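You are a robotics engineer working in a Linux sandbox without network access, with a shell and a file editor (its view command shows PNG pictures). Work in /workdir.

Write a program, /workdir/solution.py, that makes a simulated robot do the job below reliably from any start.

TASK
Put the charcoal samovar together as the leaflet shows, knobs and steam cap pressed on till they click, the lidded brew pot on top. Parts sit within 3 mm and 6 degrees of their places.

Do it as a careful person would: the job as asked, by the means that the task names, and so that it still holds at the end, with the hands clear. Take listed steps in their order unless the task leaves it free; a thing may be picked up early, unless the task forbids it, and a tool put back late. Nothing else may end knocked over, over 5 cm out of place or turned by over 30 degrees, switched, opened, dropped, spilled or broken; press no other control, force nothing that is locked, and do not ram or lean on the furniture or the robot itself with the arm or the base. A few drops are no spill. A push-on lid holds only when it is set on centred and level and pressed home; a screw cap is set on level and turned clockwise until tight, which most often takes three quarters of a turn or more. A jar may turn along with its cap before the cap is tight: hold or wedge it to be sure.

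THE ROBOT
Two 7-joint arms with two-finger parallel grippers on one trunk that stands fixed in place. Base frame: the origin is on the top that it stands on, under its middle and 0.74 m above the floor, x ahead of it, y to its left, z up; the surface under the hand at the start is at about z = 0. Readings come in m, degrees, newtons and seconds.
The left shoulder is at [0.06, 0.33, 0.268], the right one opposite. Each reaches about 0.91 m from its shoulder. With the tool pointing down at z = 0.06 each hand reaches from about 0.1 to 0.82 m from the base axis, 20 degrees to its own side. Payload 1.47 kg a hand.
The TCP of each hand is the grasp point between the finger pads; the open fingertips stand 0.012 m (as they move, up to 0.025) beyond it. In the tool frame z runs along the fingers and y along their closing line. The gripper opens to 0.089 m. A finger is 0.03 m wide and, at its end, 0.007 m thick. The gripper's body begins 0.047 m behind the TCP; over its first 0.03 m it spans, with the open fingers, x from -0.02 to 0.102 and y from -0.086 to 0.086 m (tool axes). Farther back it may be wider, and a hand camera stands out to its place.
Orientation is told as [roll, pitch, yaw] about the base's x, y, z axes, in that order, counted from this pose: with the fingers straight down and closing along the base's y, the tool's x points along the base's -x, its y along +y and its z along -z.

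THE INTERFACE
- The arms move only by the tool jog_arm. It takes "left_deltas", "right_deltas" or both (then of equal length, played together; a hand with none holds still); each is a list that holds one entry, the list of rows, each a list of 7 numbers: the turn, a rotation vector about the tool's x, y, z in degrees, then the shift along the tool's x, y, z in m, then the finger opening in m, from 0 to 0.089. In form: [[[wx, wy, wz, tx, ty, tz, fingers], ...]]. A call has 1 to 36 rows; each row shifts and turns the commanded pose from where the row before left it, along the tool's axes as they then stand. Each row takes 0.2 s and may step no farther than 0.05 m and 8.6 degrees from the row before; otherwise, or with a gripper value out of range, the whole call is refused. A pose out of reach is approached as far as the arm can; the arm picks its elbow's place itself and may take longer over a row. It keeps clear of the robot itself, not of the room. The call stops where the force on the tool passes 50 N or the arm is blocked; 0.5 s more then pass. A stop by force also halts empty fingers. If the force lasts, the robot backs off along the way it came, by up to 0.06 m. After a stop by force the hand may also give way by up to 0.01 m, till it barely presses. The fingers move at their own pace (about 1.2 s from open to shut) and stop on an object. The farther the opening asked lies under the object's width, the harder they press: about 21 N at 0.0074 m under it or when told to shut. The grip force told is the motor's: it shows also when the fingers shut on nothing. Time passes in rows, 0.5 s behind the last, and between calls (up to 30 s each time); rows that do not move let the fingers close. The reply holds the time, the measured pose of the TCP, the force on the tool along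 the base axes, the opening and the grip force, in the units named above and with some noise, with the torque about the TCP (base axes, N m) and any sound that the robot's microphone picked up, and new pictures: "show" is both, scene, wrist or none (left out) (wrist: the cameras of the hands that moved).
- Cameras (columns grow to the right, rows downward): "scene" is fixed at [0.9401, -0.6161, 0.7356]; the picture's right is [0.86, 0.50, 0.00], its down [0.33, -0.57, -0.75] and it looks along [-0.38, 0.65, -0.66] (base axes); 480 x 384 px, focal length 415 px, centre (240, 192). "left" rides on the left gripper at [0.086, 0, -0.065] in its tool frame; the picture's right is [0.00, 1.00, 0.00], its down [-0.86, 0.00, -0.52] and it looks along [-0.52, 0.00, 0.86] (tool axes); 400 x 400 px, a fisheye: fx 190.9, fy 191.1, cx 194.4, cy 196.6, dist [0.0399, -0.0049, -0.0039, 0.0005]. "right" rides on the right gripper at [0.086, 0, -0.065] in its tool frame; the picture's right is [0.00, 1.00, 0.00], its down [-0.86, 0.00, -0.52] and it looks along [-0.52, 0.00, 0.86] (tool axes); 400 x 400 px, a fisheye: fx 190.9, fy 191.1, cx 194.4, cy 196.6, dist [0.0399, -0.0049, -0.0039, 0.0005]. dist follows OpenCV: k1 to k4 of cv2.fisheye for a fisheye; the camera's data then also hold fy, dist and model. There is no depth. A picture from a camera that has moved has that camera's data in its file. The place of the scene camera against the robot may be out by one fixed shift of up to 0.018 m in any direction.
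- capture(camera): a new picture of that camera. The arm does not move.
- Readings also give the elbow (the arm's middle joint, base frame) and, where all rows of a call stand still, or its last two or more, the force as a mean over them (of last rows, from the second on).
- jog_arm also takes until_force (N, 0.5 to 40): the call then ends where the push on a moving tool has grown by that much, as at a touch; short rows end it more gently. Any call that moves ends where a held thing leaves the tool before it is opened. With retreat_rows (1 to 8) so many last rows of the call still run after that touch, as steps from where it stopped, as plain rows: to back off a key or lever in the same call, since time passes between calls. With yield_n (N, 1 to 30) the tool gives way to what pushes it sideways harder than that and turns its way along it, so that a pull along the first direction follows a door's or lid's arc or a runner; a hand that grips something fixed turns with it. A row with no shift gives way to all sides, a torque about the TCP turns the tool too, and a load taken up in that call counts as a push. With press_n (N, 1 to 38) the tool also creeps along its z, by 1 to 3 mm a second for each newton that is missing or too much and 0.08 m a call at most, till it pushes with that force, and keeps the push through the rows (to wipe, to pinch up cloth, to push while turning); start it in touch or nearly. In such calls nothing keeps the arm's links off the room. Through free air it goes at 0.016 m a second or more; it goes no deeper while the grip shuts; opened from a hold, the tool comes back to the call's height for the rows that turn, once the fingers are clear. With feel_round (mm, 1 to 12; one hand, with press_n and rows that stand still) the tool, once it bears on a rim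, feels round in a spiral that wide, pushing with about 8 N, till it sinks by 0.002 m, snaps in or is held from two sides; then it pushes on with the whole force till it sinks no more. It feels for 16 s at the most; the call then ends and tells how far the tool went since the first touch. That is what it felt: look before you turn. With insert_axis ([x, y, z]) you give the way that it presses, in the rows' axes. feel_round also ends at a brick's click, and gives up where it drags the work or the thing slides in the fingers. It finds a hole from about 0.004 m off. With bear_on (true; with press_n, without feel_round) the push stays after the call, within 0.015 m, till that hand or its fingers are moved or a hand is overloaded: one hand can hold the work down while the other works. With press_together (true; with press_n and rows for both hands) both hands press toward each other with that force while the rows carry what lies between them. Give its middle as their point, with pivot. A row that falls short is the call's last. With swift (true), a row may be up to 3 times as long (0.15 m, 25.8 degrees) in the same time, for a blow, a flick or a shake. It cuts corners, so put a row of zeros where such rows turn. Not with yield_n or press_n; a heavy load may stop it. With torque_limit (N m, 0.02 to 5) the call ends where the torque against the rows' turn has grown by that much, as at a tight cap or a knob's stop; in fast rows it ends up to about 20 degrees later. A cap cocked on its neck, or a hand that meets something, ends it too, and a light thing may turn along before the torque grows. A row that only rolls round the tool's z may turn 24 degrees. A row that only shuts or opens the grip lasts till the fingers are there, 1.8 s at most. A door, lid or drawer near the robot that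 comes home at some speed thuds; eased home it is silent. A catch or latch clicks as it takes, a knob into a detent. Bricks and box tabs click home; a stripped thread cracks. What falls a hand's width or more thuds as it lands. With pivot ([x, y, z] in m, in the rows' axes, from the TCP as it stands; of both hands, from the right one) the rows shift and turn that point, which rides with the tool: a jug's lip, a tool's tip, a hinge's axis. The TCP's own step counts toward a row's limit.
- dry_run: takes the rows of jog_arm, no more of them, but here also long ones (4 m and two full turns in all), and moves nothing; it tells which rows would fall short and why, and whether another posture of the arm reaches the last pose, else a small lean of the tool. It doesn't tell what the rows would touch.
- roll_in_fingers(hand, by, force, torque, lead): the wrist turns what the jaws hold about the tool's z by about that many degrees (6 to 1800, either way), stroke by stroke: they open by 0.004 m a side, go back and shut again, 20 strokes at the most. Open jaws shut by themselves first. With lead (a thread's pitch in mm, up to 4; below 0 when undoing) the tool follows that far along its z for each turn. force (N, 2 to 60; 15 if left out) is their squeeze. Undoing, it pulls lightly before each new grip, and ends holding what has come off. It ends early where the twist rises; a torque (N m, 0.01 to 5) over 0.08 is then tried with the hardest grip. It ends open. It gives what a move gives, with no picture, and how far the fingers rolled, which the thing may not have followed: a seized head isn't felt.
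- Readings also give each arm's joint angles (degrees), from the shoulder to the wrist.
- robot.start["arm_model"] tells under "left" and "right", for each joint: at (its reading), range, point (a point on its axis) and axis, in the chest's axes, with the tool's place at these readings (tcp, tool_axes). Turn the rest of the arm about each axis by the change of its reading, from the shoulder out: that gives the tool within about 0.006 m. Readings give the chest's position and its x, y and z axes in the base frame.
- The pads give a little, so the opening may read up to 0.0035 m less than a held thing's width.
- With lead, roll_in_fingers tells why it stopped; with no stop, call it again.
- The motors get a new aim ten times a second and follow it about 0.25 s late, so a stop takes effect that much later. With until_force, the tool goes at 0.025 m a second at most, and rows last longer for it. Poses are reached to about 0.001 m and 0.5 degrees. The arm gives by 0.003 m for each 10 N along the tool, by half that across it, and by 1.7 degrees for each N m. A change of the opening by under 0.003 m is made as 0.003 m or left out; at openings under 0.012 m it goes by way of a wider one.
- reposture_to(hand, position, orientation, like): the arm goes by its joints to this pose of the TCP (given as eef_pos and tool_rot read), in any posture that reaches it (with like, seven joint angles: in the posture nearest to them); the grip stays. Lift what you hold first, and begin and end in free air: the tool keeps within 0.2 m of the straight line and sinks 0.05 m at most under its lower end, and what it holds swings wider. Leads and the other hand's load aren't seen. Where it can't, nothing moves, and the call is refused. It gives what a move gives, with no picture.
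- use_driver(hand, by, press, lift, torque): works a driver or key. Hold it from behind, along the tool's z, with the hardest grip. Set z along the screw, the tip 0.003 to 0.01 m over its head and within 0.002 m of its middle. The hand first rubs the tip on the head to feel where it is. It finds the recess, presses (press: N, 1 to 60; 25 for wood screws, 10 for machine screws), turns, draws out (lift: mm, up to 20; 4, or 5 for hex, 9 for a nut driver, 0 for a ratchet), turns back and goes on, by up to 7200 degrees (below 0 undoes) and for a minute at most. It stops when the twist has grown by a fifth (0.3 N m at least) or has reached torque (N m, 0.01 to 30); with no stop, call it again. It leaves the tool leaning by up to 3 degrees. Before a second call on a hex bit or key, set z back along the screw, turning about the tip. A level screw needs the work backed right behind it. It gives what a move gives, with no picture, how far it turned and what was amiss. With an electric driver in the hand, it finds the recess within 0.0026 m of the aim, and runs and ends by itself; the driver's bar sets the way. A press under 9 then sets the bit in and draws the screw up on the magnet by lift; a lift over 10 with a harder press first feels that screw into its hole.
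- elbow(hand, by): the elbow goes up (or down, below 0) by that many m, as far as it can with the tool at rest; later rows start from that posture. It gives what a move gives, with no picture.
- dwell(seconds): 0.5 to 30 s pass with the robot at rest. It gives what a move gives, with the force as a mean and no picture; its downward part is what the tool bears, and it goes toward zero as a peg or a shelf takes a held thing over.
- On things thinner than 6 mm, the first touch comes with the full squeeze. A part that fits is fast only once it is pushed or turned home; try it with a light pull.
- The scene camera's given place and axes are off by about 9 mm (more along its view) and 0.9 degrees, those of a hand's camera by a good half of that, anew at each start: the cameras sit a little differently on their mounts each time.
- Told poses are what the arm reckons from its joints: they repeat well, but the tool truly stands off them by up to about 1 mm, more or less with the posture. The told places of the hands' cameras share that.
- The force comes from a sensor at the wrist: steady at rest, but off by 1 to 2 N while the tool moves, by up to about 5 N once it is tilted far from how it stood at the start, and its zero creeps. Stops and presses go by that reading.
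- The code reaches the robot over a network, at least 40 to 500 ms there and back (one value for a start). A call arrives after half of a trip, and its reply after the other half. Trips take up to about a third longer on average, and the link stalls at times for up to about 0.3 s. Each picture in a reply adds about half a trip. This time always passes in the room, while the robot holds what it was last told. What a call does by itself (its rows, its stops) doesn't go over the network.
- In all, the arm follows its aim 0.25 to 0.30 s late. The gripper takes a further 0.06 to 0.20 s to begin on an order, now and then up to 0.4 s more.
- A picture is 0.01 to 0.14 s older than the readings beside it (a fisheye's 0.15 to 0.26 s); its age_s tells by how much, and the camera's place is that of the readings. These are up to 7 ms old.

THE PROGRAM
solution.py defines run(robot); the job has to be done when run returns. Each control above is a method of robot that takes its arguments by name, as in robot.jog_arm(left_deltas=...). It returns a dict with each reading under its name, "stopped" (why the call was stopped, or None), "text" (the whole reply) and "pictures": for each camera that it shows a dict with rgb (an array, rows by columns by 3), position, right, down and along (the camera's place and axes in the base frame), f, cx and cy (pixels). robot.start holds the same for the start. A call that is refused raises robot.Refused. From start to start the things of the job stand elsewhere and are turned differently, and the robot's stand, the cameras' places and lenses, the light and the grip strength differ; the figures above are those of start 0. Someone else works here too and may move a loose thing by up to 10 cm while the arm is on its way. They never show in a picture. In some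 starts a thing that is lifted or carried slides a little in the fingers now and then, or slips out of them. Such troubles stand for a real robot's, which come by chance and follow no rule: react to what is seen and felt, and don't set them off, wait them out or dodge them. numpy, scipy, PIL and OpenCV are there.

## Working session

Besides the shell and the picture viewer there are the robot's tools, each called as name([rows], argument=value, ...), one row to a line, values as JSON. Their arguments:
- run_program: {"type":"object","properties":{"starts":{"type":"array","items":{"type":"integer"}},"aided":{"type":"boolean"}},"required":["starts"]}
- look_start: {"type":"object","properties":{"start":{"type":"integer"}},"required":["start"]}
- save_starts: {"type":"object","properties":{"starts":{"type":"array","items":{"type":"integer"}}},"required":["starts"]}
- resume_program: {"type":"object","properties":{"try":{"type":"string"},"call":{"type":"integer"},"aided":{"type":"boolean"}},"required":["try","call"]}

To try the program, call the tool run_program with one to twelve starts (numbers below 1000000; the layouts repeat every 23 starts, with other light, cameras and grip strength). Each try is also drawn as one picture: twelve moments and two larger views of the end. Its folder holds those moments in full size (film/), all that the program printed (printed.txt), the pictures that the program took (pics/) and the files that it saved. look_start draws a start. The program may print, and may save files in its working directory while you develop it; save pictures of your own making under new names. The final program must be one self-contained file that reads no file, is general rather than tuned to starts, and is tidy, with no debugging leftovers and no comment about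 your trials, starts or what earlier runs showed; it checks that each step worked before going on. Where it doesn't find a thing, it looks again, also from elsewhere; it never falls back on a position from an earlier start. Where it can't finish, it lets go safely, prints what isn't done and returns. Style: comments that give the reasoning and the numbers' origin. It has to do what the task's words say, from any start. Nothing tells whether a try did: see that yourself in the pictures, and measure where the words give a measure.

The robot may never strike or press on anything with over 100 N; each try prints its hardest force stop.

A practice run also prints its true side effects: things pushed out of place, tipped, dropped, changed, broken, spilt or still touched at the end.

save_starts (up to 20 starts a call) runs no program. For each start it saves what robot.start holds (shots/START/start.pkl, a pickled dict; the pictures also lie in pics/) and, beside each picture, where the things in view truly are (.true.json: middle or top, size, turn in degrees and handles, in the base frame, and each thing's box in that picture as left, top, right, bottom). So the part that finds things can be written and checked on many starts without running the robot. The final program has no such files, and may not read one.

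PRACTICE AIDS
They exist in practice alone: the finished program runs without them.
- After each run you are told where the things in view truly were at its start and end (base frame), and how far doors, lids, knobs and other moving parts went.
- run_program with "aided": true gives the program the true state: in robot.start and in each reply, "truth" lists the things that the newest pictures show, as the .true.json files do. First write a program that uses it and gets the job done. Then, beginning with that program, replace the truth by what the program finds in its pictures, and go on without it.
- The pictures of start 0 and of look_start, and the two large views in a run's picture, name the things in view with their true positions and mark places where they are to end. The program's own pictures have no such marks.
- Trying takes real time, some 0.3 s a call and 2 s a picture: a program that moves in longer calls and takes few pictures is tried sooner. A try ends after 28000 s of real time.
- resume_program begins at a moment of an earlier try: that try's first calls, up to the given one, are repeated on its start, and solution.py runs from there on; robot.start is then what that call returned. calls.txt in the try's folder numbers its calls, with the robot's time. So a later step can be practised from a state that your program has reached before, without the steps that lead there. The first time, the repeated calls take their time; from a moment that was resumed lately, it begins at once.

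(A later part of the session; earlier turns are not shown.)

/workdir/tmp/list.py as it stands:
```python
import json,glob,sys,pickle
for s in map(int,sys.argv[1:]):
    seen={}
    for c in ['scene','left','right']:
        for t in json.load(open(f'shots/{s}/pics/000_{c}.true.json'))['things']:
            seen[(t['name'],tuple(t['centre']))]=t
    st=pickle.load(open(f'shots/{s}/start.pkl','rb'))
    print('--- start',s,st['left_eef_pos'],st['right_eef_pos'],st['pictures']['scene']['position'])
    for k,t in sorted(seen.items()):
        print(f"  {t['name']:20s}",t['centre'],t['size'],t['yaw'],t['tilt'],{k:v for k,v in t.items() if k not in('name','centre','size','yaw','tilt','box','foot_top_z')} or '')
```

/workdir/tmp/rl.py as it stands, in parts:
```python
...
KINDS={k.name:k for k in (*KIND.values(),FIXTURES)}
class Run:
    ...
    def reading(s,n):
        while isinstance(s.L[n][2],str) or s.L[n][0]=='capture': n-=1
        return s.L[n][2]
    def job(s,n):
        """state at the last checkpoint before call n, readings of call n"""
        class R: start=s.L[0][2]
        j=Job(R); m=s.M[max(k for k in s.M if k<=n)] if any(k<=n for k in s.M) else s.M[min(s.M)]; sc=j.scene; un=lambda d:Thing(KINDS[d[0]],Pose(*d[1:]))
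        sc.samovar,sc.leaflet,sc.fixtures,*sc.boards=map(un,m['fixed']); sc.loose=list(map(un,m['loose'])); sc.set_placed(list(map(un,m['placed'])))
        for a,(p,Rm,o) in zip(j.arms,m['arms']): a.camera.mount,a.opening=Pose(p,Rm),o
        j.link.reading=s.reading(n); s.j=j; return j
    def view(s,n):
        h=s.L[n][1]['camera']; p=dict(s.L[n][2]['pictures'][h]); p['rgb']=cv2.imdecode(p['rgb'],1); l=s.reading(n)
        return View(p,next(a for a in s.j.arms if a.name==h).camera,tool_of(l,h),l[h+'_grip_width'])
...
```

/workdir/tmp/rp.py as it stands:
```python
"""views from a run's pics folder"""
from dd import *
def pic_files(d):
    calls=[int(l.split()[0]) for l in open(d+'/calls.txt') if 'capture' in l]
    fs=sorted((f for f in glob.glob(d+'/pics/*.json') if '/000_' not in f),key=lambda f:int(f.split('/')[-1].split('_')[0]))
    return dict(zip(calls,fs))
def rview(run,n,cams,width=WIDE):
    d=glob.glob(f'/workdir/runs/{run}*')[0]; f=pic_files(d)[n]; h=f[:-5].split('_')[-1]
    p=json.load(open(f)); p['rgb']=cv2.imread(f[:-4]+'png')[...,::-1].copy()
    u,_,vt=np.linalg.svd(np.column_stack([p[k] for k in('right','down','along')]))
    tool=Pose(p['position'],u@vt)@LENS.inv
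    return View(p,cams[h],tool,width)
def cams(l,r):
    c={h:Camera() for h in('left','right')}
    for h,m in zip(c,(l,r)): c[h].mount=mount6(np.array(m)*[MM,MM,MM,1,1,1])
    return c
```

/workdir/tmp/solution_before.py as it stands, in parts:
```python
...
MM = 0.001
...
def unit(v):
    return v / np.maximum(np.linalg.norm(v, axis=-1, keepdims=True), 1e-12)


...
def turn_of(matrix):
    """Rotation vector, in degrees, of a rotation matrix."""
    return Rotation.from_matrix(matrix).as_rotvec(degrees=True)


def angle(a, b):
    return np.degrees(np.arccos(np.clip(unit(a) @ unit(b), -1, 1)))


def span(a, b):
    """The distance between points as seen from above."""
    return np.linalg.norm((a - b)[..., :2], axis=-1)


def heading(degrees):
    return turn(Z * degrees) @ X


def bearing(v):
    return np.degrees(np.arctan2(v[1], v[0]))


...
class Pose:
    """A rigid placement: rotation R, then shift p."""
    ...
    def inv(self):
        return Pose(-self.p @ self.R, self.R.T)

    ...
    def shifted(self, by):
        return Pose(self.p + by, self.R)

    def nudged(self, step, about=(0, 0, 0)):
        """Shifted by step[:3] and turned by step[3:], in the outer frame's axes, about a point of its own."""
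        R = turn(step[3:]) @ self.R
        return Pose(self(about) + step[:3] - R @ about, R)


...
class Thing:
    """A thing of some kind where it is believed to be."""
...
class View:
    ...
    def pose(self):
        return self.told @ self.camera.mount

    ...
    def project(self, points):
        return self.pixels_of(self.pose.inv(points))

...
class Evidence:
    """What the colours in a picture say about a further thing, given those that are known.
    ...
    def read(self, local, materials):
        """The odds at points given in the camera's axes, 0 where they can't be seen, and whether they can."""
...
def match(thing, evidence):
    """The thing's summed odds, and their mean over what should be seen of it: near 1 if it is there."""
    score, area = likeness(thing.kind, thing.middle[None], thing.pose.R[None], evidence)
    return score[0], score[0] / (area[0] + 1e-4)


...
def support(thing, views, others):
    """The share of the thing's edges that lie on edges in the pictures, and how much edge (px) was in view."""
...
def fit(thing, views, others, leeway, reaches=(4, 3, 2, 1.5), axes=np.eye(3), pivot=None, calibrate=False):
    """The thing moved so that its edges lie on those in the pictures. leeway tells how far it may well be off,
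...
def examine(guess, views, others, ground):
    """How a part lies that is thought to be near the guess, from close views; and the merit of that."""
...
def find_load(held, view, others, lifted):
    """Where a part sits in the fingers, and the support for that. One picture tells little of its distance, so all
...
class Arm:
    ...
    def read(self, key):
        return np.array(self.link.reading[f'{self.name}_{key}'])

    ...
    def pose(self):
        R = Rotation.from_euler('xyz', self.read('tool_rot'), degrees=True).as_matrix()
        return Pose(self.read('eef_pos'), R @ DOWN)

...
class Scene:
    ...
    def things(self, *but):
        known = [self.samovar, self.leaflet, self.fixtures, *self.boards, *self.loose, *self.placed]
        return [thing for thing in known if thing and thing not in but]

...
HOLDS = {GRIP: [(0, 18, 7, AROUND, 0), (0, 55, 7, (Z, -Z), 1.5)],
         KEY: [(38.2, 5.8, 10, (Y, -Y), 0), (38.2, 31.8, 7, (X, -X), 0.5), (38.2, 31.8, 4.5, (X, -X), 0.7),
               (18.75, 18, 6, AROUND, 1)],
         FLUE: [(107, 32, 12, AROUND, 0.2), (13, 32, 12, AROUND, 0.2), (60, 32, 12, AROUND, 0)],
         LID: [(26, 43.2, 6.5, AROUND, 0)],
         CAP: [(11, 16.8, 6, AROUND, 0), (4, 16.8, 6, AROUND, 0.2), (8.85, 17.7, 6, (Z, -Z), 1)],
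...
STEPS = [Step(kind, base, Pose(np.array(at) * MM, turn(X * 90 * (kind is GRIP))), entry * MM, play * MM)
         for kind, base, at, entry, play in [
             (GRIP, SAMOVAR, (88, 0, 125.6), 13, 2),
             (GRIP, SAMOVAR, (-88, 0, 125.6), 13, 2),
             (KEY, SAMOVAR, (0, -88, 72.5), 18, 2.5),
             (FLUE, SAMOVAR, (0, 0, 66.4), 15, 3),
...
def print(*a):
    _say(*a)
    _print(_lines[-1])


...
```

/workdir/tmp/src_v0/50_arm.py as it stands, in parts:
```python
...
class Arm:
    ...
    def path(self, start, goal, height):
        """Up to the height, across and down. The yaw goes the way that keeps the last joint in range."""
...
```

```bash
cd /workdir; cat tmp/st.py; cat tmp/nf.py; cat src/30_things.py
```

```text
"""stress test of the planner: one part fallen somewhere"""
from pt import *
from scipy.spatial import ConvexHull
COM={KEY:.0276,LID:.012,CROWN:.019,POT:.029,POT_LID:.009,KNOB:.011,CAP:.009}
def rest(kind,rng):
    P=kind.cloud[ConvexHull(kind.cloud).vertices]-Z*COM.get(kind,kind.middle[2]); u=unit(rng.normal(size=3))
    for s in [.25]*15+[.08]*30+[.02]*30+[.004]*30:
        U=unit(u+s*rng.normal(size=(30,3))); U[0]=u; u=U[(-U@P.T).max(1).argmin()]
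    return turn(Z*rng.uniform(0,360))@swing(u,Z)
def case(st,k,seed):
    rng=np.random.default_rng(seed); sc=scene_of(st,rng); link=FakeLink(st)
    job=Job.__new__(Job); job.link=link; job.scene=sc; job.arms=[Arm(link,n) for n in('left','right')]
    for a in job.arms: setpose(a,a.berth)
    for step in STEPS[:k+1]:
        part=next((p for p in sc.loose if p.kind is step.kind),None)
        if part: sc.loose.remove(part); home=part.middle
        else: part=Thing(step.kind,Pose()); home=sc.samovar.pose.p
        if step is not STEPS[k]: part.pose=job.seat_of(step); sc.set_placed(sc.placed+[part])
    kind=part.kind; tree=KDTree(np.vstack([t.cloud for t in sc.things()]))
    while True:
        R=rest(kind,rng); c=home+(sc.samovar.pose.p-home)*rng.uniform(0,1)+rng.normal(size=3)*.05
        part.pose=Pose(at_height(c,.1)-R@kind.middle,R); drop(part,sc)
        g=sc.ground(part.cloud)
        if .33<part.middle[0]<.725 and abs(part.middle[1])<.5 and g.min()==g.max() and tree.query(part.cloud)[0].min()>.001: break
    sc.loose.append(part); return job,part,step
def solve(job,mine,step):
    sc=job.scene; out=[]; job.locate=lambda kind,near:min((p for p in sc.loose if p.kind is kind),key=lambda p:np.linalg.norm(p.middle-near))
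    def go(arm,goal,op):
        try:
            u,d,_=plan_route(sc,arm,goal,op)
            if len(u)>1: out.append('(out2)')
            if len(d)>2: out.append('(in2)')
        except Trouble: out.append('NOROUTE'+('L' if arm.load else 'E'))
        setpose(arm,goal,None if arm.load else op)
    job.go=go
    for k in range(6):
        job.detours=k
        part,plan,dest=job.choose(mine,step)
        if not plan:
            t=time.time()
            try: arm,tool,stroke=plan_shove(sc,job.arms,part)
            except Trouble: return False,out+['STUCK[%.0fs]'%(time.time()-t)]
            out.append(f'S>{arm.name[0]}{np.linalg.norm(stroke)*1e3:.0f}/{lean(tool.R):.0f}[{time.time()-t:.0f}s]')
            job.travel(arm,tool.shifted(-HOVER*tool.axis),0); part.pose=part.pose.shifted(stroke-.012*unit(stroke)); setpose(arm,tool.shifted(stroke-HOVER*tool.axis),0); job.park(job.arms); continue
        pick=part.pose@plan.grasp.pose; put=plan.placing.pose@plan.grasp.pose; arm=plan.arm
        out.append(f"{'N>' if part is not mine else 'R>' if dest else ''}{plan.arm.name[0]}{plan.cost:.1f}/w{plan.grasp.width*1e3:.0f}/{lean(pick.R):.0f}/{lean(put.R):.0f}/t{angle(plan.placing.pose.axis,Z):.0f}")
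        rise=dest.rise+.01 if dest else onto(sc,part,job.seat_of(step)).rise
        job.travel(arm,pick.shifted(-HOVER*pick.axis),plan.opening); sc.loose.remove(part); arm.load=Thing(part.kind,plan.grasp.pose.inv); setpose(arm,pick.shifted(Z*LIFT),plan.grasp.width)
        job.travel(arm,put.shifted(Z*rise)); arm.load=None; setpose(arm,put.shifted(-HOVER*put.axis),plan.placing.opening); sc.loose.append(part)
        part.pose=plan.placing.pose; tl=angle(part.pose.axis,Z); job.park(job.arms)
        if not dest: return not any('NOROUTE' in o for o in out),out
        if tl<30 or(tl>150 and part.kind.reversible): part.pose=turned_about_middle(part,swing(part.pose.axis,Z*np.sign(part.pose.axis[2]))).pose
        elif tl>105: part.pose=turned_about_middle(part,swing(part.pose.axis,unit(at_height(part.pose.axis,-0.12 if part.kind is CAP else 0.1)))).pose
        drop(part,sc)
    return False,out+['LOOP']
if __name__=='__main__':
    for k in map(int,sys.argv[1].split(',')):
        for seed in range(int(sys.argv[2]),int(sys.argv[3])):
            st=(seed*7+k)%23; job,part,step=case(st,k,seed); t0=time.time(); sc=job.scene
            d=f"{k} {seed} L{st} {part.kind.name} at {(part.middle*1e3).round()} sam {span(part.middle,sc.samovar.pose.p)*1e3:.0f} tilt {angle(part.pose.axis,Z):.0f}"
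            ok,out=solve(job,part,step); print('OK  ' if ok else 'FAIL',d,' '.join(out),'%.0fs'%(time.time()-t0),flush=True)
"""stress test: a part lies close to the samovar's foot"""
from st import *
def near_case(st,k,seed):
    job,part,step=case(st,k,seed); sc=job.scene; rng=np.random.default_rng(seed+1000); kind=part.kind
    tree=KDTree(np.vstack([t.cloud for t in sc.things(part)]))
    while True:
        R=rest(kind,rng); c=sc.samovar.pose.p+heading(rng.uniform(0,360))*rng.uniform(.05,.115)
        part.pose=Pose(at_height(c,.1)-R@kind.middle,R); drop(part,sc); g=sc.ground(part.cloud); loc=sc.samovar.pose.inv(part.cloud)
        if part.middle[0]<.725 and g.min()==g.max() and tree.query(part.cloud)[0].min()>.0015 and not (abs(loc[:,:2]).max(1)<.0474).any(): return job,part,step
if __name__=='__main__':
    for k,seed in ([map(int,a.split(':')) for a in sys.argv[1:]] if ':' in sys.argv[1] else product(map(int,sys.argv[1].split(',')),range(int(sys.argv[2]),int(sys.argv[3])))):
        if 1:
            st=(seed*7+k)%23; job,part,step=near_case(st,k,seed); t0=time.time(); sc=job.scene; o=part.middle-sc.samovar.pose.p
            d=f"{k} {seed} L{st} {part.kind.name} sam x {sc.samovar.pose.p[0]:.2f} r {span(o,0)*1e3:.0f} az {bearing(o):.0f} local {(sc.samovar.pose.inv(part.middle)[:2]*1e3).round()} tilt {angle(part.pose.axis,Z):.0f}"
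            ok,out=solve(job,part,step); print('OK  ' if ok else 'FAIL',d,' '.join(out),'%.0fs'%(time.time()-t0),flush=True)
# ---------------------------------------------------------------- the things of the job
# All sizes are in mm and were fitted to the edges in close pictures. A part's origin is the middle of its
# underside, with z up as it is to sit and x and y as the samovar's.

def sphere_points(n):
    z = 2 * (np.arange(n) + 0.5) / n - 1
    phi = np.arange(n) * np.pi * (3 - np.sqrt(5))
    return np.column_stack([np.sqrt(1 - z * z) * np.cos(phi), np.sqrt(1 - z * z) * np.sin(phi), z])


SIGHTS = sphere_points(200)


class Kind:
    """What all things of one kind share. period: the turn about z after which it looks the same, 0 if round.
    reversible: it looks the same end over end. cloud: surface points to keep the hand off."""

    def __init__(self, name, pieces, spacing, period=0, reversible=False):
        self.name, self.period, self.reversible = name, period, reversible
        self.shape = Shape(pieces, spacing)
        self.cloud = np.vstack([self.shape.skin(2.5 * spacing * MM)[0], self.shape.rims[0][::2]])
        self.low, self.high = self.cloud.min(0), self.cloud.max(0)
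        self.middle = Z * (self.low[2] + self.high[2]) / 2
        self.radius = np.linalg.norm(self.cloud - self.middle, axis=1).max()

    @cached_property
    def dots(self):
        """A few hundred surface points, their materials, and the area each shows to each of the SIGHTS."""
        points, normals, areas, materials = self.shape.skin(np.sqrt(self.shape.skin(self.radius)[2].sum() / 300))
        shown = []
        for sight in SIGHTS:
            eye = self.middle + sight
            reach = np.linalg.norm(points - eye, axis=1)
            first = self.shape.cast(eye, (points - eye) / reach[:, None])[0]
            shown.append(np.maximum(normals @ sight, 0) * areas * (first > reach - 0.0003))
        shown = np.array(shown, np.float32)
        used = shown.max(0) > 0
        return points[used], materials[used], shown[:, used]


class Thing:
    """A thing of some kind where it is believed to be."""

    def __init__(self, kind, pose):
        self.kind, self.pose = kind, pose

    @property
    def middle(self):
        return self.pose(self.kind.middle)

    @property
    def cloud(self):
        return self.pose(self.kind.cloud)

    @property
    def tipped(self):
        return (abs(self.pose.axis[2]) if self.kind.reversible else self.pose.axis[2]) < 0.7

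    @property
    def aloft(self):
        return self.cloud[:, 2].min() > 0.05

    def cast(self, eye, rays):
        """Distance to the first hit of each ray (inf for a miss), and the material there."""
        distance, material = np.full(len(rays), np.inf), np.full(len(rays), -1)
        off = self.middle - eye
        near = np.flatnonzero(off @ off - np.maximum(rays @ off, 0) ** 2 < (self.kind.radius + MM) ** 2)
        for batch in np.array_split(near, len(near) // 4000 + 1) if len(near) else ():
            distance[batch], material[batch] = self.kind.shape.cast(self.pose.inv(eye), rays[batch] @ self.pose.R)
        return distance, material


def samovar_body():
    return [Lathe(BRASS, [(0, 18), (32, 18), (22, 32), (22, 52), (39.3, 62.6), (57.9, 87.3), (58.5, 109.5),
                          (57.2, 127.3), (50.5, 143), (52, 147), (52, 150), (46.6, 150, TIN), (52, 120), (49, 90),
                          (42, 66.4), (19.5, 66.4), (19.5, 81), (18.9, 81), (16.4, 73), (16.4, 66.4), (0, 66.4)])]


def samovar_fittings():
    """The square plate on its four feet, the tap at -y and the two forks with their notched seats."""
    pieces = [block(BRASS, (-47.4, -47.4, 13), (47.4, 47.4, 18.5)),
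              Lathe(BRASS, [(0, 67), (9.75, 67), (9.75, 90), (6.5, 90), (5.7, 87.5, BLACK), (5.7, 70), (0, 70)],
                    (0, -88, 0)),
              rod(BRASS, 3.2, (0, -40, 73.5), (0, -81, 73.5)), rod(BRASS, 3.7, (0, -95, 80.4), (0, -109.7, 70.6)),
              rod(BRASS, 3.7, (0, -109.7, 70.6), (0, -110.6, 57))]
    pieces += [Lathe(BRASS, [(0, 0), (5.5, 0), (8, 4), (8, 9.5), (6.5, 13), (0, 13)], (x, y, 0))
               for x, y in product((-40, 40), repeat=2)]
    for R in (np.eye(3), turn(Z * 180)):
        for y in (-23.5, 23.5):
            pieces.append(rod(BRASS, 2.6, R @ (50, y, 120), R @ (95.2, y, 120)))
            pieces += [Prism(BRASS, [(inner, 120), (outer, 120), (outer, 135), (inner, 130)], y - 2, y + 2, R)
                       for inner, outer in ((84.5, 80.1), (91.5, 95.9))]
    return pieces


def tube(material, inner, outer, low, high, at=(0, 0, 0), axis=Z):
    return Lathe(material, [(inner, low), (outer, low), (outer, high), (inner, high), (inner, low)], at, axis)


BODY = Kind('samovar body', samovar_body(), 2)
FITTINGS = Kind('foot, tap and forks', samovar_fittings(), 2)
SAMOVAR = Kind('samovar', samovar_body() + samovar_fittings(), 2, period=360)
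GRIP = Kind('wooden grip', [
    Lathe(BRASS, [(0, -27.5), (3, -27.5), (3, -20, BROWN), (6, -20), (9, -15), (9, 15), (6, 20), (3, 20, BRASS),
                  (3, 27.5), (0, 27.5)])], 1.2, reversible=True)
KEY = Kind('tap key', [
    Lathe(BRASS, [(0, 0), (2.8, 0), (4.5, 2), (4.5, 17.5), (9, 17.5), (9, 20), (3.6, 22), (0, 22)]),
    *[tube(BRASS, 3.3, 6.9, -2.9, 2.9, (x, 0, 38.2 + z), Y) for x, z in ((9, 0), (-9, 0), (0, 8.2), (0, -8.2))]],
    1, period=180)
FLUE = Kind('flue', [
    Lathe(COPPER, [(12.8, 0), (14.8, 0), (16, 2), (16, 118), (14.8, 120), (12.8, 120, BLACK), (12.8, 0)])],
    2, reversible=True)
PINS = Kind('pins and vent', [*[rod(BRASS, 1.5, (x, 0, 14.5), (x, 0, 21)) for x in (40, -40)],
                              rod(BRASS, 3.4, (0, 40, 14.5), (0, 40, 21.2))], 0.8)
LID = Kind('ring lid', [
    Lathe(BRASS, [(19, 0), (43, 0), (46, 7), (53, 7), (54, 8.5), (54, 10), (42.4, 14), (21.6, 17.6), (21.6, 32),
                  (16.5, 32), (16.5, 3.4), (19, 0)]), *PINS.shape.pieces], 1.5, period=360)
CAP = Kind('steam cap', [
    Lathe(BRASS, [(5, 0), (8.2, 0), (8.4, 14), (7.1, 16), (3, 17.7), (0, 17.7), (0, 10, BLACK), (5, 10), (5, 0)])], 0.8)
KNOB = Kind('lid knob', [
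    Lathe(BLACK, [(3, 0), (7.8, 0), (8.4, 9), (9.4, 14.3), (9.2, 18.2), (7.9, 19.7), (3, 21), (0, 21), (0, 10), (3, 10),
                  (3, 0)])], 0.8)
CROWN = Kind('crown', [
    Lathe(BRASS, [(18.5, 0), (21.9, 0), (21.9, 5.6), (29, 23.3), (29, 34), (24.4, 34), (22.6, 30), (22.6, 24),
                  (16.5, 24), (16.5, 3), (18.5, 0)])], 1.5)
POT = Kind('brew pot', [
    Lathe(WHITE, [(0, 0), (21.2, 0), (22.5, 11.3), (26.6, 19.9), (28.9, 25.2, BLUE), (28.9, 33, WHITE), (28.6, 39.8),
                  (21.1, 52), (15.6, 52, BLACK), (15.6, 46), (24, 30), (15, 8), (0, 8)]),
    rod(WHITE, 5, (-24, 0, 20.4), (-39.6, 0, 31)), rod(WHITE, 3.3, (-39.6, 0, 31), (-47.9, 0, 50.2)),
    *[rod(WHITE, 2.9, (a[0], 0, a[1]), (b[0], 0, b[1]))
      for a, b in pairwise([(23, 44.6), (42.8, 45.2), (46.6, 32.8), (42.7, 25.9), (26, 21)])]], 1.5, period=360)
POT_LID = Kind('pot lid', [
    Lathe(WHITE, [(0, 0), (13, 0), (15, 2), (15, 7), (20, 7), (20, 9), (12, 12), (5.5, 13.5, BLUE), (6.8, 16),
                  (6.8, 24.5), (4, 26), (0, 26)])], 1.2)

BOARD_HALF, BOARD_TOP = (120, 145), 10
BOARD = Kind('board', [block(WOOD, (-BOARD_HALF[0], -BOARD_HALF[1], 0), (*BOARD_HALF, BOARD_TOP))], 3, period=180)
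BOARD.cloud = BOARD.shape.rims[0]  # its top counts as ground
KEY_HOLDER = np.array([70, 90, 0])
FIXTURES = Kind('holders and rails', [
    tube(WOOD, 16.3, 21.3, 10, 22, (-70, 90, 0)), tube(WOOD, 4.8, 10, 10, 29, KEY_HOLDER),
    *[block(WOOD, (x - 2.6, -110, 10), (x + 2.6, -80.5, 15)) for x in (-62.5, -37.5, 37.5, 62.5)]], 2)
LEAFLET = Kind('leaflet', [
    block(WHITE, (-210, -96.5, 0), (210, 96.5, 1)),
    Prism(WHITE, [(-96.5, 0), (-93, 0), (34, 263), (31, 265)], -210, 210, turn(Z * 90))], 5, period=360)
```

```bash
cd /workdir; cat > tmp/p112.py <<'EOF'
from rp import *
d=glob.glob('/workdir/runs/036_start112*')[0]
c=cams([0]*6,[0]*6)
fs=[]
for n,f in pic_files(d).items():
  if 40<n<140:
    v=rview('036_start112',n,c)
    print(n,f.split('/')[-1],np.round(v.tool.p*1e3),'lean',round(angle(v.tool.axis,-Z)),'line',round(bearing(v.tool.R[:,1])))
EOF
./py tmp/p112.py; sed -n '82,122p' runs/036_start112/calls.txt | tr '\n' ';'; ./py tmp/list.py 112
```

```text
42 053_right.json [589.   4. 198.] lean 0 line -70
44 055_right.json [556.  31. 198.] lean 0 line -10
46 058_right.json [506. -11. 198.] lean 0 line 90
49 062_right.json [ 676. -287.   86.] lean 0 line 10
53 068_right.json [ 672. -284.   87.] lean 0 line -90
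57 073_right.json [ 676. -283.   87.] lean 0 line 130
62 079_right.json [ 674. -285.   84.] lean 0 line -24
65 083_right.json [ 674. -286.   39.] lean 0 line -24
70 089_right.json [ 559. -105.  199.] lean 15 line -84
72 091_right.json [ 559. -105.  164.] lean 15 line -84
83 104_right.json [ 544. -123.  172.] lean 0 line 150
87 109_right.json [ 577. -117.  173.] lean 0 line -130
91 114_right.json [ 630. -379.   86.] lean 0 line 130
95 118_right.json [ 627. -379.   86.] lean 0 line -90
99 123_right.json [ 628. -382.   86.] lean 0 line 10
104 129_right.json [ 628. -381.   84.] lean 0 line 142
108 134_right.json [ 628. -381.   39.] lean 0 line 142
115 142_right.json [ 640. -150.   86.] lean 0 line 10
119 147_right.json [ 638. -148.   88.] lean 0 line -90
123 151_right.json [ 640. -147.   89.] lean 0 line -170
126 155_right.json [ 525. -340.  225.] lean 0 line 130
128 157_right.json [ 604. -354.  225.] lean 0 line -150
130 159_right.json [ 631. -322.  225.] lean 0 line -110
132 161_right.json [ 631. -279.  225.] lean 0 line -70
134 163_right.json [ 561. -239.  225.] lean 0 line 10
136 165_right.json [ 514. -280.  225.] lean 0 line 70
139 169_left.json [483. 290. 222.] lean 0 line 130
82 192.8 s jog_arm;83 193.1 s capture;84 194.4 s jog_arm;85 197.0 s reposture_to;86 199.0 s jog_arm;87 199.3 s capture;88 201.4 s jog_arm;89 203.8 s reposture_to;90 208.7 s jog_arm;91 209.0 s capture;92 210.7 s jog_arm;93 214.4 s reposture_to;94 218.5 s jog_arm;95 218.7 s capture;96 220.5 s jog_arm;97 223.4 s reposture_to;98 227.4 s jog_arm;99 227.7 s capture;100 230.6 s jog_arm;101 232.4 s jog_arm;102 237.8 s reposture_to;103 242.8 s jog_arm;104 243.1 s capture;105 246.0 s jog_arm;106 247.2 s jog_arm;107 248.8 s jog_arm;108 249.0 s capture;109 251.0 s jog_arm;110 254.1 s jog_arm;111 257.9 s reposture_to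;112 260.2 s jog_arm;113 262.6 s reposture_to;114 267.7 s jog_arm;115 268.0 s capture;116 269.9 s jog_arm;117 272.9 s reposture_to;118 277.8 s jog_arm;119 278.1 s capture;120 280.1 s jog_arm;121 282.6 s reposture_to;122 287.6 s jog_arm;--- start 112 [0.3743, 0.1135, 0.3609] [0.3946, -0.2408, 0.3155] [ 0.9263 -0.5326  0.8183]
  black lid knob       [0.371, -0.188, 0.009] [0.02, 0.02, 0.021] -76.0 82 
  black lid knob       [0.507, -0.353, 0.021] [0.02, 0.02, 0.021] -42.0 0 
  brew pot lid         [0.646, 0.302, 0.023] [0.04, 0.04, 0.026] -114.0 0 
  charcoal samovar     [0.52, -0.015, 0.075] [0.192, 0.173, 0.15] -84.0 0 
  copper flue          [0.457, -0.267, 0.07] [0.032, 0.032, 0.12] -97.0 0 
  drying board         [0.55, 0.291, 0.005] [0.24, 0.29, 0.01] 79.0 0 
  little brew pot      [0.552, 0.197, 0.036] [0.102, 0.058, 0.052] -106.0 0 
  polishing board      [0.534, -0.261, 0.015] [0.24, 0.29, 0.029] 88.0 0 
  ring lid             [0.39, 0.259, 0.025] [0.108, 0.108, 0.032] 60.0 12 
  samovar crown        [0.428, 0.384, 0.027] [0.058, 0.058, 0.034] 108.0 0 
  samovar leaflet      [0.191, -0.005, 0.133] [0.42, 0.193, 0.265] 90.0 0 
  steam cap            [0.585, -0.273, 0.019] [0.017, 0.017, 0.018] -23.0 0 
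  tap key              [0.51, -0.242, 0.037] [0.032, 0.018, 0.053] -78.0 0 
  wooden grip          [0.628, -0.38, 0.019] [0.018, 0.055, 0.018] 142.0 9 
  wooden grip          [0.673, -0.284, 0.019] [0.018, 0.055, 0.018] -24.0 9 
```

```bash
cd /workdir; ls runs | tr '\n' ' '; cat > tmp/mkload.py <<'EOF'
"""dataset of in-hand pictures: (run, call of rest picture, kind, load pose, later calls)"""
from rl import *
import re
out=[]
ds=[d.split('/')[-1] for d in sorted(glob.glob('runs/0*')) if os.path.exists(d+'/marks.pkl') and int(d[5:8])>=19]
part_i=int(sys.argv[1])
for run in ds[part_i::2]:
    try: r=Run(run)
    except Exception as e: print(run,e); continue
    if not r.M: continue
    steps={int(m[1]):int(m[2]) for m in re.finditer(r'\[ *(\d+) +\d+s\] -- step (\d+)',open(r.dir+'/say.txt').read())} if os.path.exists(r.dir+'/say.txt') else {}
    caps=[n for n in range(len(r.L)) if r.L[n][0]=='capture' and n>min(r.M)]
    def holding(n):
        l=r.reading(n); h=r.L[n][1]['camera']; return .004<l[h+'_grip_width']<.07 and l[h+'_gripper_force']>10
    for i,n in enumerate(caps):
        if i<4 or not holding(n) or holding(caps[i-1]): continue
        later=[]
        for m in caps[i+1:]:
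            if not holding(m): break
            later.append(m)
        ks=[k for k in steps if k<=n]
        if not later or not ks: continue
        kind=STEPS[steps[max(ks)]].kind
        j=r.job(n); sc=j.scene; v=r.view(n)
        mine=[p for p in sc.loose if p.kind is kind]
        mine=min(mine,key=lambda p:np.linalg.norm(p.middle-v.tool.p)) if mine else None
        others=sc.things(mine)
        guess=mine if mine and np.linalg.norm(mine.middle-v.tool(Z*.02))<.06 else Thing(kind,Pose(v.tool(Z*.02)-kind.middle))
        try: f,val=examine(guess,[r.view(k) for k in caps[i-4:i-1]],others,sc.ground)
        except Exception as e: print(run,n,e); continue
        if val<.35: continue
        load=v.tool.inv@f.pose
        pinch=min((np.array([0,0,h[0]*MM]) for h in HOLDS[kind]),key=lambda p:abs(load(p)[2]-.018))
        load=load.shifted(-Y*load(pinch)[1])
        held,sh=find_load(Thing(kind,v.tool@load),v,others,False); load=v.tool.inv@held.pose
        out.append((run,n,kind.name,load.p,load.R,later,sh))
        print(run,n,kind.name,round(sh,2),later,flush=True)
pickle.dump(out,open(f'tmp/loads{part_i}.pkl','wb'))
EOF
(timeout 570 ./py tmp/mkload.py 0 > tmp/r1.txt 2>&1 &) ; timeout 570 ./py tmp/mkload.py 1 > tmp/r2.txt 2>&1; sleep 3; wc -l tmp/r1.txt tmp/r2.txt; tail -3 tmp/r1.txt tmp/r2.txt; ls -la tmp/loads*
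```

```text
002_start1 004_start0 005_start13 006_start14 007_start14 008_start22 008_start5 008_start6 009_start11 010_start11 011_start16 011_start21 012_start0 012_start1 012_start13 012_start15 012_start19 012_start2 012_start3 012_start5 012_start7 012_start8 013_start11 014_start11 015_start0 016_start44 017_start39 018_start30 019_start25 019_start53 020_start10 020_start18 021_start26 021_start36 022_start28 022_start38 022_start46 022_start49 023_start46 024_start70 024_start77 024_start79 024_start87 024_start88 025_start73 025_start75 025_start79 025_start87 026_start78 027_start80 027_start81 028_start80 028_start81 029_start75 030_start75 031_start75 032_start83 032_start86 032_start89 032_start91 033_start101 033_start92 033_start93 033_start94 033_start95 033_start96 034_start100 034_start102 034_start95 034_start97 034_start98 034_start99 035_start95 036_start103 036_start104 036_start105 036_start106 036_start107 036_start108 036_start109 036_start110 036_start111 036_start112 038_start105 038_start106 039_start106   41 tmp/r1.txt
  49 tmp/r2.txt
  90 total
-rw-r--r-- 1 agent agent 8321 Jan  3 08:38 tmp/loads0.pkl
-rw-r--r-- 1 agent agent 9914 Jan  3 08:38 tmp/loads1.pkltail: option used in invalid context -- 3
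```

```bash
cd /workdir; head -12 tmp/r1.txt; cut -d' ' -f1 tmp/r1.txt tmp/r2.txt | sort | uniq -c; ls runs/*/marks.pkl | wc -l; ls runs/*/say.txt | wc -l; head -c 600 runs/021_start36/printed.txt
```

```text
034_start100 67 wooden grip 0.68 [71, 73]
034_start100 109 wooden grip 0.57 [114, 117]
034_start100 154 tap key 0.61 [158, 161]
034_start100 197 flue 0.89 [202, 204]
034_start100 236 ring lid 0.74 [241, 243]
034_start100 285 steam cap 0.61 [290, 292]
034_start100 329 lid knob 0.79 [333, 335]
034_start100 372 lid knob 0.66 [377, 379]
034_start100 416 crown 0.57 [421, 424]
034_start100 455 brew pot 0.72 [460, 463]
034_start100 493 pot lid 0.58 [498, 500]
034_start95 89 wooden grip 0.61 [94, 96]
     11 034_start100
     11 034_start102
     13 034_start95
     13 034_start97
     12 034_start98
     14 034_start99
      2 035_start95
     11 038_start105
      3 038_start106
40
9
[  24    31s] calibrated left [-1.8  2.2 -3.9] [-0.3 -0.8  0.4] [[0.61, 5843.73], [0.6, 1023.06]] d[0.1 0.4 0. ] yaw-0.1
[  48    72s] calibrated right [ 1.1 -2.7 -0.8] [-0.1 -0.4  0.3] [[0.72, 5887.26], [0.66, 1015.11]] d[-0.3 -1.2 -0. ] yaw0.3
[  48    72s]    samovar [597.6 -23.9  75. ] tilt 0 yaw -4
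[  48    72s]    leaflet [195.1 -46.2 132.5] tilt 0 yaw 96
[  48    72s]    holders and rails [ 538.9 -319.    19.5] tilt 0 yaw 90
[  48    72s]    board [ 538.9 -319.     5. ] tilt 0 yaw 90
[  48    72s]    board [538.6 240.9   5. ] tilt 0 yaw 86
[  48    72s]    ring lid [505.2 293.5  24.2] t
```

```bash
cd /workdir; sed -i "s|open(r.dir+'/say.txt').read())} if os.path.exists(r.dir+'/say.txt') else {}|open(r.dir+('/say.txt' if os.path.exists(r.dir+'/say.txt') else '/printed.txt')).read())}|" tmp/mkload.py
(timeout 575 ./py tmp/mkload.py 0 > tmp/r1.txt 2>&1 &) ; timeout 575 ./py tmp/mkload.py 1 > tmp/r2.txt 2>&1; sleep 3; wc -l tmp/r1.txt tmp/r2.txt; ls -la tmp/loads*; pgrep -f mkload
```

```text
  179 tmp/r1.txt
  192 tmp/r2.txt
  371 total
-rw-r--r-- 1 agent agent  8321 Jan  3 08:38 tmp/loads0.pkl
-rw-r--r-- 1 agent agent 38360 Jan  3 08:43 tmp/loads1.pkl
17523
17526
```

```bash
cd /workdir; sleep 20; pgrep -f mkload; ls -la tmp/loads*; sed -n '120,152p' src/40_sight.py; cat src/20_hand.py
```

```text
-rw-r--r-- 1 agent agent 36252 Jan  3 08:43 tmp/loads0.pkl
-rw-r--r-- 1 agent agent 38360 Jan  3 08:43 tmp/loads1.pkl
    @cached_property
    def wood(self):
        """The colour of the table: the median over the pixels that look at it, of those that could be wood."""
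        pixels = lattice((0, 0), self.size, 5).reshape(-1, 2)
        rays = self.rays(pixels)
        spots = self.pose.p[:2] + rays[:, :2] * self.pose.p[2] / np.maximum(-rays[:, 2:], 0.01)
        colours = tones(sample(self.image, pixels))
        # Under any light the wood has log G/B between 0.2 and 0.5; brass lies above, white and black below.
        good = self.shows(pixels) & (abs(colours[:, 2] - 0.36) < 0.24) & (colours[:, 0] > 4)
        table = good & (spots > (0.1, -0.6)).all(1) & (spots < (FAR_EDGE, 0.5)).all(1)
        return np.median(colours[table if table.sum() > 50 else good if good.any() else slice(None)], 0)


# ---------------------------------------------------------------- finding things by their colours

class Evidence:
    """What the colours in a picture say about a further thing, given those that are known.
    With a centre and a radius, only the part of the picture round that ball is used."""

    def __init__(self, view, things, centre=None, radius=None):
        self.view, self.pose = view, view.pose
        low, high = np.zeros(2), view.size
        if centre is not None:
            outline = view.project(centre + radius * SIGHTS)
            low, high = np.clip(outline.min(0), 0, high - 2), np.clip(outline.max(0), 2, high)
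        self.step = 1 if np.prod(high - low) < 150 ** 2 else 1.6
        self.corner = np.floor(low).astype(np.float32)
        pixels = lattice(self.corner, np.maximum(high, self.corner + 2), self.step)
        self.rows, self.columns = pixels.shape[:2]
        pixels = pixels.reshape(-1, 2)
        self.rays = view.rays(pixels)
        self.density = likelihoods(tones(sample(view.image, pixels)) - view.wood)
        # Where nothing is known, it is mostly wood, beyond the table the floor, and now and then anything else.
# ---------------------------------------------------------------- the hand

WIDE = 0.089
LENS = Pose([0.086, 0, -0.065], turn(Y * -31.2) @ turn(Z * 90))  # the hand camera in the tool frame, as told


def tip_of(width):
    """How far the fingertips stand beyond the TCP; measured by touching the table at these openings."""
    return np.interp(width / MM, [0, 20, 30, 50, 70, 89], [24.2, 25, 24.8, 22.9, 18.8, 12.3]) * MM


def bar(start, end, half_thickness, half_depth, across):
    """A box (centre, axes, half sizes) that runs from start to end and is half_depth deep along across."""
    start, end = np.array(start, float), np.array(end, float)
    along = unit(end - start)
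    return ((start + end) / 2, np.column_stack([along, across, np.cross(along, across)]),
            (np.linalg.norm(end - start) / 2, half_depth, half_thickness))


class Hand:
    """The gripper, its camera and the wrist as boxes in the tool frame.
    The sizes (mm) were read off pictures that one hand took of the other. A load adds the box round it."""

    def __init__(self, width, load=None):
        gap, tip, swung = width / MM / 2, tip_of(width) / MM, (width / MM - 20) / 69
        knuckle = (55 + 24 * swung, -43 - 25 * swung)
        boxes = [bar((0, s * (gap + 3.7), tip), (0, s * (gap + 3.7), tip - 42), 3.7, 15.3, X) for s in (-1, 1)]
        for s in (-1, 1):
            root = (0, s * (gap + 10), tip - 44)
            boxes += [bar((0, s * (gap + 10), tip - 8), (0, s * (gap + 10), tip - 48), 5, 9, X),
                      bar(root, (0, s * (knuckle[0] + 4), knuckle[1] - 2), 9, 8, X),
                      bar((0, s * knuckle[0], knuckle[1] + 6), (0, s * 45, -88), 9, 7, X),
                      bar(root, (0, s * 19, -70), 8, 14, X)]
        boxes += [bar((2, 0, -46), (2, 0, -90), 52, 27, X), bar((0, 0, -90), (0, 0, -155), 49, 36, X),
                  bar((-45, 0, -79), (-45, 0, -121), 17, 14, X), bar((85, 0, -67), (101, 0, -95), 16, 16, Y),
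                  bar((34, 0, -123), (88, 0, -87), 7, 8, Y), bar((0, 8, -155), (0, 8, -180), 47, 39, X),
                  bar((0, 0, -180), (0, 0, -290), 42, 42, X)]
        if load:
            low, high = load.kind.low, load.kind.high
            boxes.append((load.pose((low + high) / 2) / MM, load.pose.R, (high - low) / 2 / MM))
        self.centres, self.axes, self.halves = (np.array(column, float) for column in zip(*boxes))
        self.centres *= MM
        self.halves *= MM
        self.stacked = self.axes.transpose(1, 0, 2).reshape(3, -1)
        self.offsets = np.einsum('bi,bij->bj', self.centres, self.axes)
        arms = np.array(list(product((-1, 1), repeat=3))) * self.halves[:, None]
        self.corners = (self.centres[:, None] + np.einsum('bij,bkj->bki', self.axes, arms)).reshape(-1, 3)
        self.low, self.high = self.corners.min(0), self.corners.max(0)

    def distance(self, points):
        """From each point to the nearest box."""
        local = self.stacked.T @ points.T - self.offsets.reshape(-1, 1)
        outside = np.maximum(np.abs(local) - self.halves.reshape(-1, 1), 0) ** 2
        return np.sqrt((outside[::3] + outside[1::3] + outside[2::3]).min(0))

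    def cast(self, eye, rays, grow=0.0007):
        """Distance along each ray to the hand; the camera's own housing is left out for an eye at the lens."""
        start = (eye @ self.stacked).reshape(-1, 3) - self.offsets
        slow = 1 / ((rays @ self.stacked).reshape(-1, *self.halves.shape) + 1e-15)
        middle, half = -start * slow, (self.halves + grow) * np.abs(slow)
        enter, leave = (middle - half).max(2), (middle + half).min(2)
        return np.where((enter < leave) & (enter > 0.025), enter, np.inf).min(1)


hand_at = cache(Hand)
```

```bash
cd /workdir; cat > tmp/ld1.py <<'EOF'
from rl import *
import time
D=pickle.load(open(f'tmp/loads{sys.argv[1]}.pkl','rb')); rng=np.random.default_rng(int(sys.argv[1])); out=[]; r=None
def options(held,view,others):
    tool,pivot=view.tool,held.pose.inv(view.tool(Z*.015)); line=tool.R[:,1]
    forward=unit(np.cross(line,Z)); axes=np.column_stack([forward,line,np.cross(forward,line)])
    ev=[Evidence(view,others,held.middle,held.kind.radius+.012)]
    big=held.kind.radius>.025
    def row(p): return [*((p.pose(pivot)-held.pose(pivot))@tool.R*1e3),turn_of(p.pose.R@held.pose.R.T)@line,*support(p,[view],others),match(p,ev)[1],*(view.project(p.middle)-view.project(held.middle))]
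    rows=[row(held)]
    leeway=np.array([2*MM,.3*MM,2*MM,.5,4 if big else 2,3*(held.kind.period==360)])
    for (dx,dz),tw in [((0,0),0),((2.5,2.5),0),((5,5),0),((-2.5,-2),0),((-7,-2),0)]+big*[((0,0),9),((0,0),-9),((0,5),9),((0,5),-9)]:
        slid=Thing(held.kind,held.pose.nudged(np.r_[tool.R@(dx*MM,0,dz*MM),tw*line],pivot))
        rows.append(row(fit(slid,[view],others,leeway,axes=axes,pivot=pivot)))
    return np.array(rows)
t0=time.time()
for run,n,name,p,R_,later,sh in D:
    if sh<.3: continue
    if r is None or run not in r.dir: r=Run(run)
    j=r.job(n); sc=j.scene; kind=KINDS[name]; v0=r.view(n)
    mine=[q for q in sc.loose if q.kind is kind]; mine=min(mine,key=lambda q:np.linalg.norm(q.middle-v0.tool.p)) if mine else None
    others=sc.things(mine)
    for m in later[:2]:
        v=r.view(m); true=Thing(kind,v.tool@Pose(p,R_))
        if span(v.tool.p,sc.samovar.pose.p)>.13: continue
        for k in range(2):
            d=np.zeros(3)
            if k:
                a=rng.uniform(-20,200); d=np.array([*(rng.uniform(3,9)*heading(a)[:2]),rng.normal()*5])
            held=Thing(kind,true.pose.nudged(np.r_[-v.tool.R@(d[0]*MM,0,d[1]*MM),-d[2]*v.tool.R[:,1]],true.pose.inv(v.tool(Z*.015))))
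            out.append((run,m,name,d,v.project(true.middle)-v.project(held.middle),options(held,v,others)))
    if time.time()-t0>540: break
pickle.dump(out,open(f'tmp/ld1_{sys.argv[1]}.pkl','wb')); print(len(out),run)
EOF
(timeout 578 ./py tmp/ld1.py 0 > tmp/r1.txt 2>&1 &) ; timeout 575 ./py tmp/ld1.py 1 > tmp/r2.txt 2>&1; sleep 3; cat tmp/r1.txt tmp/r2.txt
```

```text
Traceback (most recent call last):
  File "/workdir/tmp/ld1.py", line 31, in <module>
    out.append((run,m,name,d,v.project(true.middle)-v.project(held.middle),options(held,v,others)))
                                                                           ~~~~~~~^^^^^^^^^^^^^^^
  File "/workdir/tmp/ld1.py", line 12, in options
    for (dx,dz),tw in [((0,0),0),((2.5,2.5),0),((5,5),0),((-2.5,-2),0),((-7,-2),0)]+big*[((0,0),9),((0,0),-9),((0,5),9),((0,5),-9)]:
                                                                                    ~~~^~~~~~~~~~~~~~~~~~~~~~~~~~~~~~~~~~~~~~~~~~~~
TypeError: can't multiply sequence by non-int of type 'numpy.bool'
Traceback (most recent call last):
  File "/workdir/tmp/ld1.py", line 31, in <module>
    out.append((run,m,name,d,v.project(true.middle)-v.project(held.middle),options(held,v,others)))
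                                                                           ~~~~~~~^^^^^^^^^^^^^^^
  File "/workdir/tmp/ld1.py", line 12, in options
    for (dx,dz),tw in [((0,0),0),((2.5,2.5),0),((5,5),0),((-2.5,-2),0),((-7,-2),0)]+big*[((0,0),9),((0,0),-9),((0,5),9),((0,5),-9)]:
                                                                                    ~~~^~~~~~~~~~~~~~~~~~~~~~~~~~~~~~~~~~~~~~~~~~~~
TypeError: can't multiply sequence by non-int of type 'numpy.bool'
```

```bash
cd /workdir; sed -i 's/big=held.kind.radius>.025/big=bool(held.kind.radius>.025)/' tmp/ld1.py
(timeout 578 ./py tmp/ld1.py 0 > tmp/r1.txt 2>&1 &) ; timeout 575 ./py tmp/ld1.py 1 > tmp/r2.txt 2>&1; sleep 3; cat tmp/r1.txt tmp/r2.txt
```

```text
508 038_start106
618 038_start105
```

```bash
cd /workdir; cat > tmp/ld2.py <<'EOF'
import pickle,numpy as np,collections
np.set_printoptions(precision=2,suppress=True,linewidth=200)
D=sum((pickle.load(open(f'tmp/ld1_{i}.pkl','rb')) for i in(0,1)),[])
def decide(o,wc,pen,thr):
    s=o[:,4]+wc*o[:,6]; s=s-pen/np.sqrt(o[:,5]+1)*np.r_[0,np.ones(len(o)-1)]
    k=s.argmax(); return k,np.hypot(o[k,0],o[k,2])>thr or abs(o[k,3])>5
for wc in(0,.25,.5,1):
  for pen in(.5,1,1.5,2):
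    C=collections.defaultdict(lambda:np.zeros(4))
    for run,m,name,d,px,o in D:
        k,slid=decide(o,wc,pen,2.2)
        if not d.any(): C[name]+=(slid,1,0,0)
        elif np.linalg.norm(px)>3: C[name]+=(0,0,not slid,1)
    T=sum(C.values())
    print(wc,pen,'FA %d/%d miss %d/%d'%tuple(T),' '.join('%s %d,%d'%(n[-4:],c[0],c[2]) for n,c in C.items()))
print({n:c[[1,3]] for n,c in C.items()})
EOF
./py tmp/ld2.py
```

```text
0 0.5 FA 36/563 miss 24/445 grip 5,5  key 6,1 flue 1,2  lid 6,0  cap 2,3 knob 2,6 rown 2,2  pot 3,0  lid 9,5
0 1 FA 34/563 miss 26/445 grip 5,5  key 4,1 flue 1,3  lid 6,0  cap 2,4 knob 2,6 rown 2,2  pot 3,0  lid 9,5
0 1.5 FA 31/563 miss 36/445 grip 5,7  key 4,2 flue 1,3  lid 5,0  cap 1,8 knob 1,7 rown 2,3  pot 3,0  lid 9,6
0 2 FA 27/563 miss 51/445 grip 5,11  key 4,4 flue 0,4  lid 5,0  cap 1,11 knob 0,9 rown 2,4  pot 3,1  lid 7,7
0.25 0.5 FA 35/563 miss 20/445 grip 6,4  key 7,1 flue 0,2  lid 6,0  cap 1,3 knob 1,5 rown 3,0  pot 3,0  lid 8,5
0.25 1 FA 30/563 miss 20/445 grip 5,4  key 5,1 flue 0,1  lid 6,0  cap 0,3 knob 0,6 rown 3,0  pot 3,0  lid 8,5
0.25 1.5 FA 28/563 miss 27/445 grip 5,5  key 5,1 flue 0,3  lid 5,0  cap 0,7 knob 0,6 rown 3,0  pot 3,0  lid 7,5
0.25 2 FA 26/563 miss 38/445 grip 5,6  key 5,3 flue 0,4  lid 5,0  cap 0,10 knob 0,7 rown 2,2  pot 3,1  lid 6,5
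0.5 0.5 FA 32/563 miss 20/445 grip 6,4  key 7,1 flue 0,2  lid 5,0  cap 1,3 knob 1,4 rown 3,0  pot 3,0  lid 6,6
0.5 1 FA 28/563 miss 21/445 grip 5,4  key 6,1 flue 0,2  lid 5,0  cap 0,4 knob 0,4 rown 3,0  pot 3,0  lid 6,6
0.5 1.5 FA 27/563 miss 27/445 grip 5,5  key 5,1 flue 0,3  lid 5,0  cap 0,7 knob 0,5 rown 3,0  pot 3,0  lid 6,6
0.5 2 FA 26/563 miss 34/445 grip 5,6  key 5,2 flue 0,4  lid 5,0  cap 0,9 knob 0,6 rown 3,0  pot 3,1  lid 5,6
1 0.5 FA 42/563 miss 21/445 grip 8,4  key 10,1 flue 1,3  lid 5,0  cap 2,3 knob 1,4 rown 3,0  pot 3,0  lid 9,6
1 1 FA 37/563 miss 23/445 grip 7,5  key 10,1 flue 1,3  lid 5,0  cap 0,4 knob 0,4 rown 3,0  pot 3,0  lid 8,6
1 1.5 FA 33/563 miss 27/445 grip 7,5  key 7,1 flue 1,4  lid 5,0  cap 0,7 knob 0,4 rown 3,0  pot 3,0  lid 7,6
1 2 FA 29/563 miss 37/445 grip 5,5  key 6,3 flue 1,9  lid 5,0  cap 0,10 knob 0,4 rown 3,0  pot 3,0  lid 6,6
{'wooden grip': array([115.,  85.]), 'tap key': array([56., 39.]), 'flue': array([56., 42.]), 'ring lid': array([56., 48.]), 'steam cap': array([50., 40.]), 'lid knob': array([92., 78.]), 'crown': array([48., 39.]), 'brew pot': array([46., 36.]), 'pot lid': array([44., 38.])}
```

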